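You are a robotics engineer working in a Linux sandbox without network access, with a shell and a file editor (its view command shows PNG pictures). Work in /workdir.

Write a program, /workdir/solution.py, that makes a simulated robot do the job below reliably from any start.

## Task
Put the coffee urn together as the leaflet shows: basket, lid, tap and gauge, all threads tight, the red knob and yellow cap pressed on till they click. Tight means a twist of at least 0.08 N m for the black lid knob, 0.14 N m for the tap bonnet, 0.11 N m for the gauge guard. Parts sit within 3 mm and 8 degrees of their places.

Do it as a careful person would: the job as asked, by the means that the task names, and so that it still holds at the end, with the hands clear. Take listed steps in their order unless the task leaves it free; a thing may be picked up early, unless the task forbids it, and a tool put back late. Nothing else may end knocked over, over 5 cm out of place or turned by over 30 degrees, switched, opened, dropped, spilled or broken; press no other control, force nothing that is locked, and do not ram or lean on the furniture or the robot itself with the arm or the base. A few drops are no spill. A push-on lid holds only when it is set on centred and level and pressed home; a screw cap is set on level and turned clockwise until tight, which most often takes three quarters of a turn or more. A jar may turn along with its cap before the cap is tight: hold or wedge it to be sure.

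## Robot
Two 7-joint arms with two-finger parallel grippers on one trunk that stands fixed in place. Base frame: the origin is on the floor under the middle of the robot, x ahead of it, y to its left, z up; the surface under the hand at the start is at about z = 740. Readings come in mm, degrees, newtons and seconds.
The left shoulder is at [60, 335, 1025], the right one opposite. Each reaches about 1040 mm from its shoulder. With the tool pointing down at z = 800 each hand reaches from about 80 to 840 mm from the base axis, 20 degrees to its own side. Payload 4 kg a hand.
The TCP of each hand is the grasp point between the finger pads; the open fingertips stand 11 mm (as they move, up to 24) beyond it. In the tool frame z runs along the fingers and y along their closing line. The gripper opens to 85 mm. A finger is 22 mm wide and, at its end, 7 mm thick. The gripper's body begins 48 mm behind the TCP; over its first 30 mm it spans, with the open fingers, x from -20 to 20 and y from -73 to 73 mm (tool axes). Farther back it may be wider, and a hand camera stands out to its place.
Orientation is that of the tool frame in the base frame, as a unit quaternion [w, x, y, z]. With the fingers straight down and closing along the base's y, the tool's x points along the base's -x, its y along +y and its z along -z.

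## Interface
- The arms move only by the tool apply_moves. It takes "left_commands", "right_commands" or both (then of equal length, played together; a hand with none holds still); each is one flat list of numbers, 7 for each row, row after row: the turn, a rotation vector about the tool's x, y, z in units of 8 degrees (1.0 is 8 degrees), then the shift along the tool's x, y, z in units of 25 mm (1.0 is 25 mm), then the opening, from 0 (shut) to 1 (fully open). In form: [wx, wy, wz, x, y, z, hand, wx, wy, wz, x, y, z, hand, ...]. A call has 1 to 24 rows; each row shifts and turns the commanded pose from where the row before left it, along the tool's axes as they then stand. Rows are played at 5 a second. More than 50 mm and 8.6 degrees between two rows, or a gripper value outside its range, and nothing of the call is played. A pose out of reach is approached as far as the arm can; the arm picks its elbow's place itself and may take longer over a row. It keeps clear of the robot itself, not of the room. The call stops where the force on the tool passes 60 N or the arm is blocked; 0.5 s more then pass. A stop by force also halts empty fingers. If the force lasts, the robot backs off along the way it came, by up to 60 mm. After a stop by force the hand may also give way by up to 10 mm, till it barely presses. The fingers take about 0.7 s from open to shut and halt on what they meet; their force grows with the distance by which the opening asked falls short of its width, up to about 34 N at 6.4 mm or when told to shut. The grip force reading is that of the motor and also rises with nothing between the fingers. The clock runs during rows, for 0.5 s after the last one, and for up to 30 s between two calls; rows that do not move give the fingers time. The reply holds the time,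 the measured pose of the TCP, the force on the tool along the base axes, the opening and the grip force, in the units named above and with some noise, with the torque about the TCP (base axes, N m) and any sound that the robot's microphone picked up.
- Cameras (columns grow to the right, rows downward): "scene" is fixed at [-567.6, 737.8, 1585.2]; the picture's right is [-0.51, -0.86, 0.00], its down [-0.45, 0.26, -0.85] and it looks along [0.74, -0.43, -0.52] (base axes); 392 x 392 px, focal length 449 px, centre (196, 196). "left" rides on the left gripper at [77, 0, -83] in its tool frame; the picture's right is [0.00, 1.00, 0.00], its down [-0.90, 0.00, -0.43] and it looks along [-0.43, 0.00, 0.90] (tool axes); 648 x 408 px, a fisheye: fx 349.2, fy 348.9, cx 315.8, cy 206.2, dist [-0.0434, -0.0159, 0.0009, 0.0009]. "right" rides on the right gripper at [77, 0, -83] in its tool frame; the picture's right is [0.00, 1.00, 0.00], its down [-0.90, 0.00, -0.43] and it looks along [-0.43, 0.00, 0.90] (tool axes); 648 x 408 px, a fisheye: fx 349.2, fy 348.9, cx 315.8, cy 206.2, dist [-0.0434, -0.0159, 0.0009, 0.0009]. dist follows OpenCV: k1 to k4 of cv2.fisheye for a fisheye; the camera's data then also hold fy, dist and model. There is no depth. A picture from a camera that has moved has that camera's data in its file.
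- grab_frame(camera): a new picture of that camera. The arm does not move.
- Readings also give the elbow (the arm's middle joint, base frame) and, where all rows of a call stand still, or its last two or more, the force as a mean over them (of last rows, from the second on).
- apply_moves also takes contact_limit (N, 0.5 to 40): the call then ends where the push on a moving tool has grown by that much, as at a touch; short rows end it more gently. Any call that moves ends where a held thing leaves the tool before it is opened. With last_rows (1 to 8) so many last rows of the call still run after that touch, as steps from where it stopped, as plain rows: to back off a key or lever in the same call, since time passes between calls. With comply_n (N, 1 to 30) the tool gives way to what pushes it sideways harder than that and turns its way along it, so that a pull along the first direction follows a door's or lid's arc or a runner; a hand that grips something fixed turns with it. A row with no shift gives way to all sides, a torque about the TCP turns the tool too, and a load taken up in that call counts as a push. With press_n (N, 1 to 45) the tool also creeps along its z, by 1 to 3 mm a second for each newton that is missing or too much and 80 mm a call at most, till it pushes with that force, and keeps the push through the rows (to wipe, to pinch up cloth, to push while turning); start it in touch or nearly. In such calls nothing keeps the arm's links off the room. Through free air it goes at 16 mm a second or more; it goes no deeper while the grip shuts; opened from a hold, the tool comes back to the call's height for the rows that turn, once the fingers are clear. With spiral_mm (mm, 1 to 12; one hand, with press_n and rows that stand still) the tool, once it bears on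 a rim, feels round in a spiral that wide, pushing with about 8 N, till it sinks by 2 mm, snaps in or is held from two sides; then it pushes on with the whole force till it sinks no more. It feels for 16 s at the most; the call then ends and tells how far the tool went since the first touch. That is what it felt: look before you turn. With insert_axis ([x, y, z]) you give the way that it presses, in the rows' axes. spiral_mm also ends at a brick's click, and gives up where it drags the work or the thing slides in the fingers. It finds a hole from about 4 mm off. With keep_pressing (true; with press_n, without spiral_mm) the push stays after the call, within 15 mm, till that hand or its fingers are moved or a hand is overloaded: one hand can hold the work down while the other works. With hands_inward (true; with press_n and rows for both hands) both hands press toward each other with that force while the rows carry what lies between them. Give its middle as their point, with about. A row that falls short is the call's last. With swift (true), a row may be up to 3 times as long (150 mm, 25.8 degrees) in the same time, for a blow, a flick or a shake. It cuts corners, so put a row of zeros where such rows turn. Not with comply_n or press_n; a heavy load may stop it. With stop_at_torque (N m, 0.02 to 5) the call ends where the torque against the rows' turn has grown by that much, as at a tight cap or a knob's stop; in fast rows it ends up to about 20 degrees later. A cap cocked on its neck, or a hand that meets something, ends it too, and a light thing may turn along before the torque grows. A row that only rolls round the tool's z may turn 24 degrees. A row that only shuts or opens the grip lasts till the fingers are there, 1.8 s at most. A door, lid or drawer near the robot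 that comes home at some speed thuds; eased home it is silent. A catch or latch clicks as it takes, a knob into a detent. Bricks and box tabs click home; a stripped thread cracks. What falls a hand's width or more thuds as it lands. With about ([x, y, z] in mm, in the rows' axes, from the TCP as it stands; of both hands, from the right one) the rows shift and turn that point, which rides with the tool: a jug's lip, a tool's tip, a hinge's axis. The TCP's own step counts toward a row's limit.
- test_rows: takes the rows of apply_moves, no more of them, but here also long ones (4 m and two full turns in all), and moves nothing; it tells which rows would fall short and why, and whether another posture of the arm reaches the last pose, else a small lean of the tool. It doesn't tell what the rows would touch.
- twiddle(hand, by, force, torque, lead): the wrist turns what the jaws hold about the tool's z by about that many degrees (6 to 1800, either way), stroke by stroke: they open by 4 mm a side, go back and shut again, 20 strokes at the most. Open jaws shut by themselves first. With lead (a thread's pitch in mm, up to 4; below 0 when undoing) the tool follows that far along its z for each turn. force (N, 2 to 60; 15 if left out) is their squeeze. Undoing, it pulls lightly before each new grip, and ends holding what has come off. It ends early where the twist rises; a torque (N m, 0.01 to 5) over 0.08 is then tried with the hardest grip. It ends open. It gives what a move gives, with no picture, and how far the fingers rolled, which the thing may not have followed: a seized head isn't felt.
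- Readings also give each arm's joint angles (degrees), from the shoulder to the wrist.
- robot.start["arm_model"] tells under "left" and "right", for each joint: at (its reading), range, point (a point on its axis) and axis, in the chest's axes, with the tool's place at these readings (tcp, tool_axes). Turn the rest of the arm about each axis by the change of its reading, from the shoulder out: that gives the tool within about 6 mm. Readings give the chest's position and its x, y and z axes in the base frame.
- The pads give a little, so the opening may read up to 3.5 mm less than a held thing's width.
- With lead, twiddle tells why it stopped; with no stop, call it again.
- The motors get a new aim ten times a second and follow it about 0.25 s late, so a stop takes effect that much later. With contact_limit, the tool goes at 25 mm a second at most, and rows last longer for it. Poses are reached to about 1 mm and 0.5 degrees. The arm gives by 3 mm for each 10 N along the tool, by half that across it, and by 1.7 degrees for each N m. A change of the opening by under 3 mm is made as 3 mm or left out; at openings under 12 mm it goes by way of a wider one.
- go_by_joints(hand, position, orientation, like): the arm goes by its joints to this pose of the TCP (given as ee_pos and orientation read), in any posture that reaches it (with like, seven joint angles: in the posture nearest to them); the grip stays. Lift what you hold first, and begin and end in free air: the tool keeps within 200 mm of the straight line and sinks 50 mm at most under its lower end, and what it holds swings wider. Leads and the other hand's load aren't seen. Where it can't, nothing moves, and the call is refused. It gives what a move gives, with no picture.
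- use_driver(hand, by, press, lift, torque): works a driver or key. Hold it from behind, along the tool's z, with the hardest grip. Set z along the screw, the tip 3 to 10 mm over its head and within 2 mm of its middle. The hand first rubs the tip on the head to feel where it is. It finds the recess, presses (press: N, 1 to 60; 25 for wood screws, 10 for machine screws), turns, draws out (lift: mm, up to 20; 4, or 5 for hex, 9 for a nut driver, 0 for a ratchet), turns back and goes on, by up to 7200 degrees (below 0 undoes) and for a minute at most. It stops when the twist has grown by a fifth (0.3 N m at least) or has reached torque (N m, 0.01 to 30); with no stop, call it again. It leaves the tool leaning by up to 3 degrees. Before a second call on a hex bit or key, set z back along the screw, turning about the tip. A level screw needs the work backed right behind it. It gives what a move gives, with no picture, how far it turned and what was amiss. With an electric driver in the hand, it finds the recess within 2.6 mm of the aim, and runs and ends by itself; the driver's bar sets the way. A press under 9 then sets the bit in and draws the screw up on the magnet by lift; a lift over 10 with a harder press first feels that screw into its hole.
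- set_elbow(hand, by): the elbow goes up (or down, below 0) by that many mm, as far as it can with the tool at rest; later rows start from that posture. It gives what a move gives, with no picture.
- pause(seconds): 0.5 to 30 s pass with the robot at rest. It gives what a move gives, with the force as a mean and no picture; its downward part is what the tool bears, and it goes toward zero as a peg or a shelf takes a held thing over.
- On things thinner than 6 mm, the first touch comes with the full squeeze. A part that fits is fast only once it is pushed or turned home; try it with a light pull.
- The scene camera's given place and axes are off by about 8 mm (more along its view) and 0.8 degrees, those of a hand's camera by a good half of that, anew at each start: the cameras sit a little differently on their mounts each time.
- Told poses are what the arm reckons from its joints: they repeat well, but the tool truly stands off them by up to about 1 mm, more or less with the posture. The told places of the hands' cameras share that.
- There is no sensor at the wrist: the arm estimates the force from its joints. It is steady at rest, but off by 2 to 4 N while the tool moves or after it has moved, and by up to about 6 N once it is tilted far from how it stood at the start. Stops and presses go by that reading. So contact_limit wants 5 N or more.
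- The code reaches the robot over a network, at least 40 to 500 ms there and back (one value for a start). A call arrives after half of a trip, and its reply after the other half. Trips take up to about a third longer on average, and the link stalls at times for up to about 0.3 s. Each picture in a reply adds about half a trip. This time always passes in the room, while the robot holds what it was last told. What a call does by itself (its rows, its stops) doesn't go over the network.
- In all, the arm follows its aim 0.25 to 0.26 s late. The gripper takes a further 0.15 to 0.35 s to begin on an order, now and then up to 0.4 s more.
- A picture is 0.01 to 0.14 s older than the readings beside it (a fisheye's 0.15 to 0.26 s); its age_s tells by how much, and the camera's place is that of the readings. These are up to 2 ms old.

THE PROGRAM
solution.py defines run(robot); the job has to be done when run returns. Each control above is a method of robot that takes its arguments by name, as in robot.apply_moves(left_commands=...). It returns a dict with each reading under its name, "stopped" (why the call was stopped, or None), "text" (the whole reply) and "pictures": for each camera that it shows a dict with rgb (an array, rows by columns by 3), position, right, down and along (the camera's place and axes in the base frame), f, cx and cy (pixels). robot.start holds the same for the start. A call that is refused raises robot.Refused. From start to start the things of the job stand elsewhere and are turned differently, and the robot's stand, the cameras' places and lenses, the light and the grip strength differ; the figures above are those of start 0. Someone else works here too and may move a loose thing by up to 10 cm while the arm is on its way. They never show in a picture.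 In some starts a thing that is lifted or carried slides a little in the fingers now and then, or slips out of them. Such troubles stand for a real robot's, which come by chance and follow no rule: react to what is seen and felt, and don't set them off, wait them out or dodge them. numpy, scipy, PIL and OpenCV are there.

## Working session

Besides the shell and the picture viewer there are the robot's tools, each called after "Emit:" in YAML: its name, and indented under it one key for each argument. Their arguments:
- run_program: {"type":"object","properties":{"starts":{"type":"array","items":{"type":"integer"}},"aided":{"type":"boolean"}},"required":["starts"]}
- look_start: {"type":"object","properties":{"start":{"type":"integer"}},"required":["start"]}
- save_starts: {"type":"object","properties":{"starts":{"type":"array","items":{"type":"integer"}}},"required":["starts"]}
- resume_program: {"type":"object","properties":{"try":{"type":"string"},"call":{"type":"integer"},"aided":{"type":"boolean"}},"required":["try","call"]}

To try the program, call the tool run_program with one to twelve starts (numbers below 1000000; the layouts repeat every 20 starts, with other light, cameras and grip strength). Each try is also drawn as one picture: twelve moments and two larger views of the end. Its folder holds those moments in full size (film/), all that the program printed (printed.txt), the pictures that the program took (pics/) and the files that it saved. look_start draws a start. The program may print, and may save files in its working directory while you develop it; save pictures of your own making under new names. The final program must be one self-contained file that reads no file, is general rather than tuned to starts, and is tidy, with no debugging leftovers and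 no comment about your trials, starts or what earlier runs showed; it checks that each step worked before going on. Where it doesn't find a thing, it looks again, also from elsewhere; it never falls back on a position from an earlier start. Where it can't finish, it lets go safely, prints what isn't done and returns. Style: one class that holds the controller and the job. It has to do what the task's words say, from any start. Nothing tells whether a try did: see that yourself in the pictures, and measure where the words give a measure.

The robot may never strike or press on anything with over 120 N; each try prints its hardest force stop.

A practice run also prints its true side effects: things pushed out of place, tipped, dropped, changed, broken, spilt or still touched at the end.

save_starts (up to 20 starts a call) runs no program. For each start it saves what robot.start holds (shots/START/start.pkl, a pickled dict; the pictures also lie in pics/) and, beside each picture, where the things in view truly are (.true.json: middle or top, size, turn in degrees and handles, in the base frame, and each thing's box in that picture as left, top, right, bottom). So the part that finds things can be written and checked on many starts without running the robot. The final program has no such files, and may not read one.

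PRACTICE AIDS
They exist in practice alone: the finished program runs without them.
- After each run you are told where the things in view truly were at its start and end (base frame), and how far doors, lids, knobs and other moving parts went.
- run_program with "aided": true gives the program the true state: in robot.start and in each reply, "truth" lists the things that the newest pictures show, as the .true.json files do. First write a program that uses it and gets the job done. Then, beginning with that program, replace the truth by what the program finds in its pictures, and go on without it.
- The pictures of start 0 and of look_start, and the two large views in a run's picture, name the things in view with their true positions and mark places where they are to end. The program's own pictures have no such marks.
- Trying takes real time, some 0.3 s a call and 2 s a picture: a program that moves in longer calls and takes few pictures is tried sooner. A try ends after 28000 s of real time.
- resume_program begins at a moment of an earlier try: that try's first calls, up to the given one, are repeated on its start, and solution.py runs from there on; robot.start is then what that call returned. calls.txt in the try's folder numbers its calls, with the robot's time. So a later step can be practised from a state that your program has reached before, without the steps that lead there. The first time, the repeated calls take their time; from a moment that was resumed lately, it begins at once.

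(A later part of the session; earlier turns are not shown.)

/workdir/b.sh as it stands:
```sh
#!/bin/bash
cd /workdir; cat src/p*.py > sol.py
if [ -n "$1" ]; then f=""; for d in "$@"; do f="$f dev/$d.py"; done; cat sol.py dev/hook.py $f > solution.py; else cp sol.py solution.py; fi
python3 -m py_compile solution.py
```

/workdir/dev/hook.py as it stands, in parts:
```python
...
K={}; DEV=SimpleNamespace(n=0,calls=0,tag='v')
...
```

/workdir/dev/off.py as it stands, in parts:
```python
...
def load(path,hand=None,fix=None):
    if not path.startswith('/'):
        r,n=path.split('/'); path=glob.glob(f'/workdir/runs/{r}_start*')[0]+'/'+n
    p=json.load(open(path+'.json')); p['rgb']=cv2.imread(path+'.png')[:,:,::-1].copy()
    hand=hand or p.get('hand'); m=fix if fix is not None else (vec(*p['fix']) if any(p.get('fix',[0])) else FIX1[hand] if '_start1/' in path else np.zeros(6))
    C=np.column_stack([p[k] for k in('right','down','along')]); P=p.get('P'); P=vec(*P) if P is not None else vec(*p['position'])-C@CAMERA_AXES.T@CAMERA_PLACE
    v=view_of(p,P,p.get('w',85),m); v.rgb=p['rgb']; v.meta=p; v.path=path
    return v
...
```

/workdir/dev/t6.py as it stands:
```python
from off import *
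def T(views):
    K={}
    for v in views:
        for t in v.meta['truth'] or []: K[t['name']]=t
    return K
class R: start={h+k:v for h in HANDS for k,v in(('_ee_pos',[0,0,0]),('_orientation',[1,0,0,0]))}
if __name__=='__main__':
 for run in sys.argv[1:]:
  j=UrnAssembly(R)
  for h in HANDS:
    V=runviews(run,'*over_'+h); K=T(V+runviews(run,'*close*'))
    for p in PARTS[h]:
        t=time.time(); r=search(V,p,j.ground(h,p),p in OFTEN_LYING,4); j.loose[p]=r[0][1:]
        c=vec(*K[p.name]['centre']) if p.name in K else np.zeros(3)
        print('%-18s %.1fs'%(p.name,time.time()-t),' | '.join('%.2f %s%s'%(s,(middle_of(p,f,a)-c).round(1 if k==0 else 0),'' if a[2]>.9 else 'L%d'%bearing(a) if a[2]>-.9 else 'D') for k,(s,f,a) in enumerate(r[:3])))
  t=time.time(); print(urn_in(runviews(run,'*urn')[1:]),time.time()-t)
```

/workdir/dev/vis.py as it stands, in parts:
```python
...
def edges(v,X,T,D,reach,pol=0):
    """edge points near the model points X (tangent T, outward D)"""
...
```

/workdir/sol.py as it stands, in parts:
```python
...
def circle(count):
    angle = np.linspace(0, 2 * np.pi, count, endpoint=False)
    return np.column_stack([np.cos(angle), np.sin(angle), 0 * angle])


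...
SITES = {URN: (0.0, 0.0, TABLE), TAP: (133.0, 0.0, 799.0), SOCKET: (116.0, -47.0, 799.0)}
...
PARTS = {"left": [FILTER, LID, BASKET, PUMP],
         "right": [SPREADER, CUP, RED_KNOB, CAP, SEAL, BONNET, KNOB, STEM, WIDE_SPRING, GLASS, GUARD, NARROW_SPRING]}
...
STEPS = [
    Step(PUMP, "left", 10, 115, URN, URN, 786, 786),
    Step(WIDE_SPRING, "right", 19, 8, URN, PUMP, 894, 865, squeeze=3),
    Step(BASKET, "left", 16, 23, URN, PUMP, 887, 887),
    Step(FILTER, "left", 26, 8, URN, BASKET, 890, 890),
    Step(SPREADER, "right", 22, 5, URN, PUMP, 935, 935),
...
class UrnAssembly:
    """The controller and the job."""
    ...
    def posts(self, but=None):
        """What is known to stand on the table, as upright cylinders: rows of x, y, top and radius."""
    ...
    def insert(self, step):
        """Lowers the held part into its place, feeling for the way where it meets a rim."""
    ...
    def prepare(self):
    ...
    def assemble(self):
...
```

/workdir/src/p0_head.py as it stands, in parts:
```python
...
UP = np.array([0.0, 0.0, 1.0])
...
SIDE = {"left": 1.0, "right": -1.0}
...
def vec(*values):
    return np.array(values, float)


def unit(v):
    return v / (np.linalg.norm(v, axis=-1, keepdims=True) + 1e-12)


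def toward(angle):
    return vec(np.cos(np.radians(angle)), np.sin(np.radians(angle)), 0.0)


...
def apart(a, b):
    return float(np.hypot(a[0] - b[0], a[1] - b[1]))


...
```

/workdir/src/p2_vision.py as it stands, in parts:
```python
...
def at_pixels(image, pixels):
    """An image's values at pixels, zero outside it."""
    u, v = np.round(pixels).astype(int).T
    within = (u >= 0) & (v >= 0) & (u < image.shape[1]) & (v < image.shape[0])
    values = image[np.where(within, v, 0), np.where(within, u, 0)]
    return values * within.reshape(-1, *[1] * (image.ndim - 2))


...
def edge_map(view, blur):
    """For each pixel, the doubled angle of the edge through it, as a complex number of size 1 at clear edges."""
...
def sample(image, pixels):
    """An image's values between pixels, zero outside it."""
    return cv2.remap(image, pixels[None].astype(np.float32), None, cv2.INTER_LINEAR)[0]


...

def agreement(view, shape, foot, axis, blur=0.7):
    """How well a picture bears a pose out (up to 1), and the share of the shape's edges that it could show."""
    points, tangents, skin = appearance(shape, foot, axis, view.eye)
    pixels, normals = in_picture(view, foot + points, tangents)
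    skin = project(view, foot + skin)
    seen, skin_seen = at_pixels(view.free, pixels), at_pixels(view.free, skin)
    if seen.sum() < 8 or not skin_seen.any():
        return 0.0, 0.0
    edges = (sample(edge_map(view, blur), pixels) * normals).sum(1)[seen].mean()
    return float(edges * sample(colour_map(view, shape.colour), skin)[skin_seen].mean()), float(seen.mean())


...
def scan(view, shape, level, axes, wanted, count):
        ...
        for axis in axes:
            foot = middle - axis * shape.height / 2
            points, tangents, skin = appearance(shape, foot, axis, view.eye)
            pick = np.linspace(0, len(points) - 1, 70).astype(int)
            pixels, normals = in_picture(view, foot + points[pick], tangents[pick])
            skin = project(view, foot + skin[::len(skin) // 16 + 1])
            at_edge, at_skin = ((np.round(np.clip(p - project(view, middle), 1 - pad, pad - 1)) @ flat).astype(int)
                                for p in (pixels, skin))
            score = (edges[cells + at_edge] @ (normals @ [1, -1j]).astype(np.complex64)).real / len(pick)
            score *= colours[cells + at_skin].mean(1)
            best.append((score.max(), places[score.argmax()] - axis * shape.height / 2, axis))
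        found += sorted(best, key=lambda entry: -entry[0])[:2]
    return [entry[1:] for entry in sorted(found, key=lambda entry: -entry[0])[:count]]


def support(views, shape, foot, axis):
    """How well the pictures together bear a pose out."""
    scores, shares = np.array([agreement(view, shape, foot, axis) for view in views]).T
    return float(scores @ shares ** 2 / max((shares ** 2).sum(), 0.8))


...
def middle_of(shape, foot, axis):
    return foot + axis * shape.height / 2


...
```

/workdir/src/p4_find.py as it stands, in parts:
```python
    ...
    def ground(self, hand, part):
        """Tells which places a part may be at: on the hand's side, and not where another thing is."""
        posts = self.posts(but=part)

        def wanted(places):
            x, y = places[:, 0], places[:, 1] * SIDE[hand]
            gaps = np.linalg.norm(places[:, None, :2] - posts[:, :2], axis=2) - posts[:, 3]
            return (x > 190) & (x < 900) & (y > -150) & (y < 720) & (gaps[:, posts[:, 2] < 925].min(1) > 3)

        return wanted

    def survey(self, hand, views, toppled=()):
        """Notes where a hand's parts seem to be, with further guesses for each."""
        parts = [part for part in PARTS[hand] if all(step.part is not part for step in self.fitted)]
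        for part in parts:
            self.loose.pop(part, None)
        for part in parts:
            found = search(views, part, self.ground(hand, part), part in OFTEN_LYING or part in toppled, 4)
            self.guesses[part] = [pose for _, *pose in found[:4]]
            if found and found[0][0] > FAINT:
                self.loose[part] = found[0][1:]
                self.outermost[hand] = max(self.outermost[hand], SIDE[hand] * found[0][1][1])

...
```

```bash
cd /workdir && python3 - <<'E'
s=open('src/p4_find.py').read()
a=s.index('        posts = self.posts(but=part)'); b=s.index('    def survey(')
s=s[:a]+'''        plan = np.zeros((1600, 900), np.uint8)
        plan[800 - 150:800 + 720, 190:] = 1
        for x, y, top, radius in self.posts(but=part):
            if top < 925:
                cv2.circle(plan, (int(x), int(800 + SIDE[hand] * y)), int(radius + 3), 0, -1)
        return lambda places: at_pixels(plan, places[:, :2] * [1, SIDE[hand]] + [0, 800]) > 0

'''+s[b:]
open('src/p4_find.py','w').write(s)
v=open('src/p2_vision.py').read()
v=v.replace('''    edges = (sample(edge_map(view, blur), pixels) * normals).sum(1)[seen].mean()
''','''    edges = balanced((sample(edge_map(view, blur), pixels) * normals).sum(1)[seen], normals[seen])
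''')
v=v.replace('''def agreement(''','''def balanced(fits, normals):
    """The mean fit of edge points, with half the weight on those whose direction fits worst."""
    main = unit(normals.sum(0))
    kinds = np.maximum(normals @ np.array([main, -main, [-main[1], main[0]], [main[1], -main[0]]]).T + 0.1, 0)
    return (fits.mean(-1) + (fits @ (kinds / (kinds.sum(0) + 1e-6))).min(-1)) / 2


def agreement(''')
v=v.replace('''            score = (edges[cells + at_edge] @ (normals @ [1, -1j]).astype(np.complex64)).real / len(pick)
            score *= colours[cells + at_skin].mean(1)
''','''            fits = (edges[cells + at_edge] * (normals @ [1, -1j]).astype(np.complex64)).real
            score = balanced(fits, normals) * colours[cells + at_skin].mean(1)
''')
open('src/p2_vision.py','w').write(v)
E
cat > dev/job.py <<'E'
BY={s.name:s for s in [*SITES,*PARTS['left'],*PARTS['right']]}
def ckpt(j):
    L=lambda a:np.asarray(a).tolist()
    json.dump(dict(call=DEV.calls,n=DEV.n,mount={h:L(m) for h,m in j.mount.items()},opening=j.opening,aim={h:[L(x) for x in a] for h,a in j.aim.items()},
      loose={p.name:[L(x) for x in v] for p,v in j.loose.items()},guesses={p.name:[[L(x) for x in g] for g in v] for p,v in j.guesses.items()},
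      fitted=len(j.fitted),urn=None if j.urn is None else L(j.urn),tap=j.tap_side,out=j.outermost),open('ck_%02d.ck'%len(j.fitted),'w'))
def restore(j,c):
    A=np.array; DEV.calls=c['call']; DEV.n=c['n']; j.mount={h:A(m) for h,m in c['mount'].items()}; j.opening=c['opening']; j.aim={h:tuple(A(x) for x in a) for h,a in c['aim'].items()}
    j.loose={BY[p]:[A(x) for x in v] for p,v in c['loose'].items()}; j.guesses={BY[p]:[[A(x) for x in g] for g in v] for p,v in c['guesses'].items()}
    j.fitted=STEPS[:c['fitted']]; j.urn=A(c['urn']); j.tap_side=c['tap']; j.outermost=c['out']
def wrapm(name,pre=None,post=None):
    f=getattr(UrnAssembly,name)
    def g(self,*a,**k):
        if pre: pre(self,*a,**k)
        r=f(self,*a,**k)
        if post: post(self,r,*a,**k)
        return r
    setattr(UrnAssembly,name,g)
def tag(t): DEV.tag=t
def tstr(n):
    t=K.get(n); return '%s tilt %s z%s'%(t['centre'],t['tilt'],t['foot_top_z']) if t else '-'
def post_survey(j,r,hand,*a):
    for p in PARTS[hand]:
        if p.name in K and all(s.part is not p for s in j.fitted):
            d=[round(apart(middle_of(p,*g),K[p.name]['centre'])) for g in j.guesses[p]]
            if not d or d[0]>4: print('   SURVEY MISS',p.name,d)
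SEEN={}
def post_look(j,v,hand):
    g=j.held[hand]
    for t in j.state.get('truth') or []:
        n=t['name']
        if g and n==g.part.name:
            d=(vec(*t['centre'])-v.place)@v.axes-(g.foot+g.axis*g.part.height/2)
            if np.linalg.norm(d)>1.6 or t['tilt']>1: print('   TRUE INHAND',n,d,'tilt',t['tilt'],'t',j.state['t'])
            SEEN.pop(n,None); continue
        if n in SEEN and np.linalg.norm(vec(*t['centre'])-SEEN[n])>4: print('   TRUE MOVED',n,SEEN[n],'->',tstr(n),'t',j.state['t'])
        SEEN[n]=vec(*t['centre'])
wrapm('look',post=post_look)
wrapm('overview',lambda j,h,*a:tag('over_'+h),lambda j,r,h,*a:tag('cal_'+h))
wrapm('survey',post=post_survey)
wrapm('find_urn',lambda j,*a:tag('urn'),lambda j,r,*a:print('   true urn',K.get('coffee urn body') and (vec(*K['coffee urn body']['centre'])-35*toward(K['coffee urn body']['yaw']-90),K['coffee urn body']['yaw']-90)))
wrapm('find',lambda j,h,p,*a:tag('find_'+p.name),lambda j,r,h,p,*a:print('   found %.2f'%support([r[0]],p,*r[1:]),middle_of(p,*r[1:]),r[2],'true',tstr(p.name)))
wrapm('grasp',lambda j,s,*a:tag('hover_'+s.part.name),lambda j,r,s,*a:print('   held',j.held[s.hand].foot,j.held[s.hand].width))
wrapm('set_down',lambda j,s,*a:tag('spot_'+s.part.name))
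wrapm('take_aim',lambda j,s:tag('aim_'+s.part.name),lambda j,r,s:print('   true guide',tstr(s.guide.name)))
wrapm('is_seated',lambda j,s,*a:tag('seat_'+s.part.name),lambda j,r,s,*a:print('   SEATED' if r else '   NOT SEATED',s.part.name,tstr(s.part.name),'want',s.seat))
wrapm('fit',lambda j,s:(ckpt(j),print('== %s t=%.0f call %d'%(s.part.name,j.state['t'],DEV.calls))))
def run(robot):
    j=UrnAssembly(robot)
    for t in robot.start.get('truth') or []: K[t['name']]=t
    try:
        if RESUME: restore(j,RESUME)
        else: j.prepare()
        j.assemble()
    except Unfinished as e: print('UNFINISHED',e)
    print('END t',j.state['t'],'fitted',len(j.fitted)); print('.'*2500)
E
cat > r.sh <<'E'
#!/bin/bash
# r.sh [RUN STEPNO] [extra drivers]: build the dev job, optionally resuming from a checkpoint
cd /workdir
if [ -n "$2" ]; then d=$(ls -d runs/$1* | head -1); f=$d/ck_$(printf %02d $2).ck; echo "import json; RESUME=json.loads('''$(cat $f)''')" > dev/_res.py; echo "resume try=$(basename $d) call=$(python3 -c "import json;print(json.load(open('$f'))['call'])")"; shift 2; else echo "RESUME=None" > dev/_res.py; fi
./b.sh _res job "$@"
E
chmod +x r.sh; ./r.sh; cd dev; python3 t6.py 024 | tail -14
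```

```text
water spreader     0.5s 0.78 [-0.8  0.5  0. ] | 0.26 [244. 408.  -5.] | 0.21 [16. 17.  0.]
seat cup           0.7s 0.65 [-0.7  0.3  0. ] | 0.03 [  68. -124.    0.] | 0.02 [-109.  -22.   -5.]
red tap knob       0.8s 0.48 [-0.9  0.5  0.5] | 0.01 [-69. 125.   0.] | 0.00 [327. 477.  -4.]
gauge cap          0.7s 0.69 [-1.6 -1.3 -0.5] | 0.03 [-160.  268.   -0.] | 0.01 [-159.  404.   -0.]
gauge seal         0.6s 0.35 [-0.7  0.4  0.5] | 0.08 [-88. 484.  -4.] | 0.06 [-90. 273.  -4.]
tap bonnet         0.5s 0.52 [-0.7  0.3  0.5] | 0.40 [ 185. -232.   -4.] | 0.27 [-296. -144.   -4.]
black lid knob     0.5s 0.58 [-1.4  0.5  0. ] | 0.37 [-187.  231.    5.] | 0.26 [-368.  373.    0.]
tap stem           0.7s 0.62 [-0.7  0.4  0. ] | 0.13 [400. 423.  -5.] | 0.13 [-101. -239.   -5.]
wide basket spring 0.6s 0.59 [-0.8  0.4 -0.2] | 0.25 [ 124. -210.   -0.] | 0.21 [ 237. -378.   -5.]
gauge tube         0.6s 0.50 [-0.3  0.2  0. ] | 0.29 [-228.  391.   -5.] | 0.28 [-52. 375.  -5.]
gauge guard        10.1s 0.33 [  7.3 545.1  -2.2]L-162 | 0.33 [-281.  475.   -7.]L92 | 0.23 [-1. -1. -2.]L99
narrow tap spring  8.4s 0.33 [470.6 669.2  -3.2]L-95 | 0.27 [-1.  1. -0.] | 0.26 [435. 649.  -0.]
urn [508.76 -33.83 740.  ] 0.7481785458874476 192.0 0.9019917752679579 0.07399755872890601
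(array([508.76, -33.83, 740.  ]), np.float64(-168.0)) 0.9729909896850586
```

```bash
cd /workdir && python3 - <<'E'
s=open('dev/job.py').read()
s=s.replace("print('   SURVEY MISS',p.name,d)","""
                print('   SURVEY MISS',p.name,d)
                if CHEAT: g=[vec(*K[p.name]['centre'])-UP*p.height/2*1,UP]; j.guesses[p].insert(0,g); j.loose.pop(p,None); j.outermost[hand]=max(SIDE[hand]*K[q.name]['centre'][1] for q in PARTS[hand] if q.name in K)""").replace("SEEN={}","SEEN={}; CHEAT=True")
open('dev/job.py','w').write(s)
E
./r.sh
```

```text
(no output)
```

Emit:
run_program:
  starts: [29]
  aided: true

```text
start 29: the program ran to its end; ended at 1017 s after 523 calls; force stops 0; side effects: cu lever is still touched; picture: runs/025_start29/film.png
truly, at the start (base frame, mm): coffee urn body middle [475.0, -41.0, 847.0], turned -77.0 degrees; pump tube middle [617.0, 181.0, 827.0], turned -89.0 degrees; wide basket spring middle [525.0, -241.0, 756.0], turned -90.0 degrees; coffee basket middle [436.0, 204.0, 769.0], turned -89.0 degrees; mesh filter middle [429.0, 348.0, 756.0], turned -89.0 degrees; water spreader middle [615.0, -276.0, 753.0], turned -90.0 degrees; urn lid middle [592.0, 324.0, 766.0], turned -89.0 degrees; seat cup middle [415.0, -241.0, 754.0], turned -90.0 degrees; tap stem middle [415.0, -306.0, 776.0], turned -90.0 degrees; narrow tap spring middle [391.0, -517.0, 750.0], turned -1.0 degrees; gauge seal middle [398.0, -388.0, 749.0], turned -61.0 degrees; gauge tube middle [640.0, -381.0, 807.0], turned -90.0 degrees; black lid knob middle [676.0, -532.0, 754.0], turned -26.0 degrees; tap bonnet middle [490.0, -301.0, 756.0], turned -90.0 degrees; red tap knob middle [485.0, -366.0, 760.0], turned -90.0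 degrees; gauge guard middle [615.0, -418.0, 760.0], turned 46.0 degrees
truly, at the end (base frame, mm): coffee urn body middle [527.0, -52.0, 847.0], turned 61.0 degrees; urn lid middle [496.0, -35.0, 967.0], turned -136.0 degrees; seat cup middle [614.0, -101.0, 821.0], turned -95.0 degrees; tap stem middle [614.0, -101.0, 849.0], turned -121.0 degrees; narrow tap spring middle [613.0, -101.0, 843.0], turned -52.0 degrees; gauge seal middle [398.0, -388.0, 749.0], turned -61.0 degrees; gauge tube middle [640.0, -381.0, 807.0], turned -90.0 degrees; black lid knob middle [496.0, -35.0, 991.0], turned -1.0 degrees; tap bonnet middle [614.0, -101.0, 847.0], turned -67.0 degrees; red tap knob middle [613.0, -100.0, 970.0], turned -104.0 degrees; gauge guard middle [615.0, -418.0, 760.0], turned 46.0 degrees; gauge cap middle [463.0, -523.0, 750.0], turned -26.0 degrees; urn tap tray middle [525.0, -341.0, 755.0], turned -90.0 degrees; urn lid tray middle [525.0, 273.0, 746.0], turned -89.0 degrees
.........................................................................................................................................................................................................................................................................................................................................................................................................................................................................................................................................................................................................................................................................................................................................................................................................................................................................................................................................................................................................................................................................................................................................................................................................................................................................................................................................................................................................................................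..........................................................................................................................................................................................................................................................................................................................................................................................................................................................................................................................................................................................................................................................................................................................................................................................................................................................................................................................................................................................................................................................................................................................................................
```

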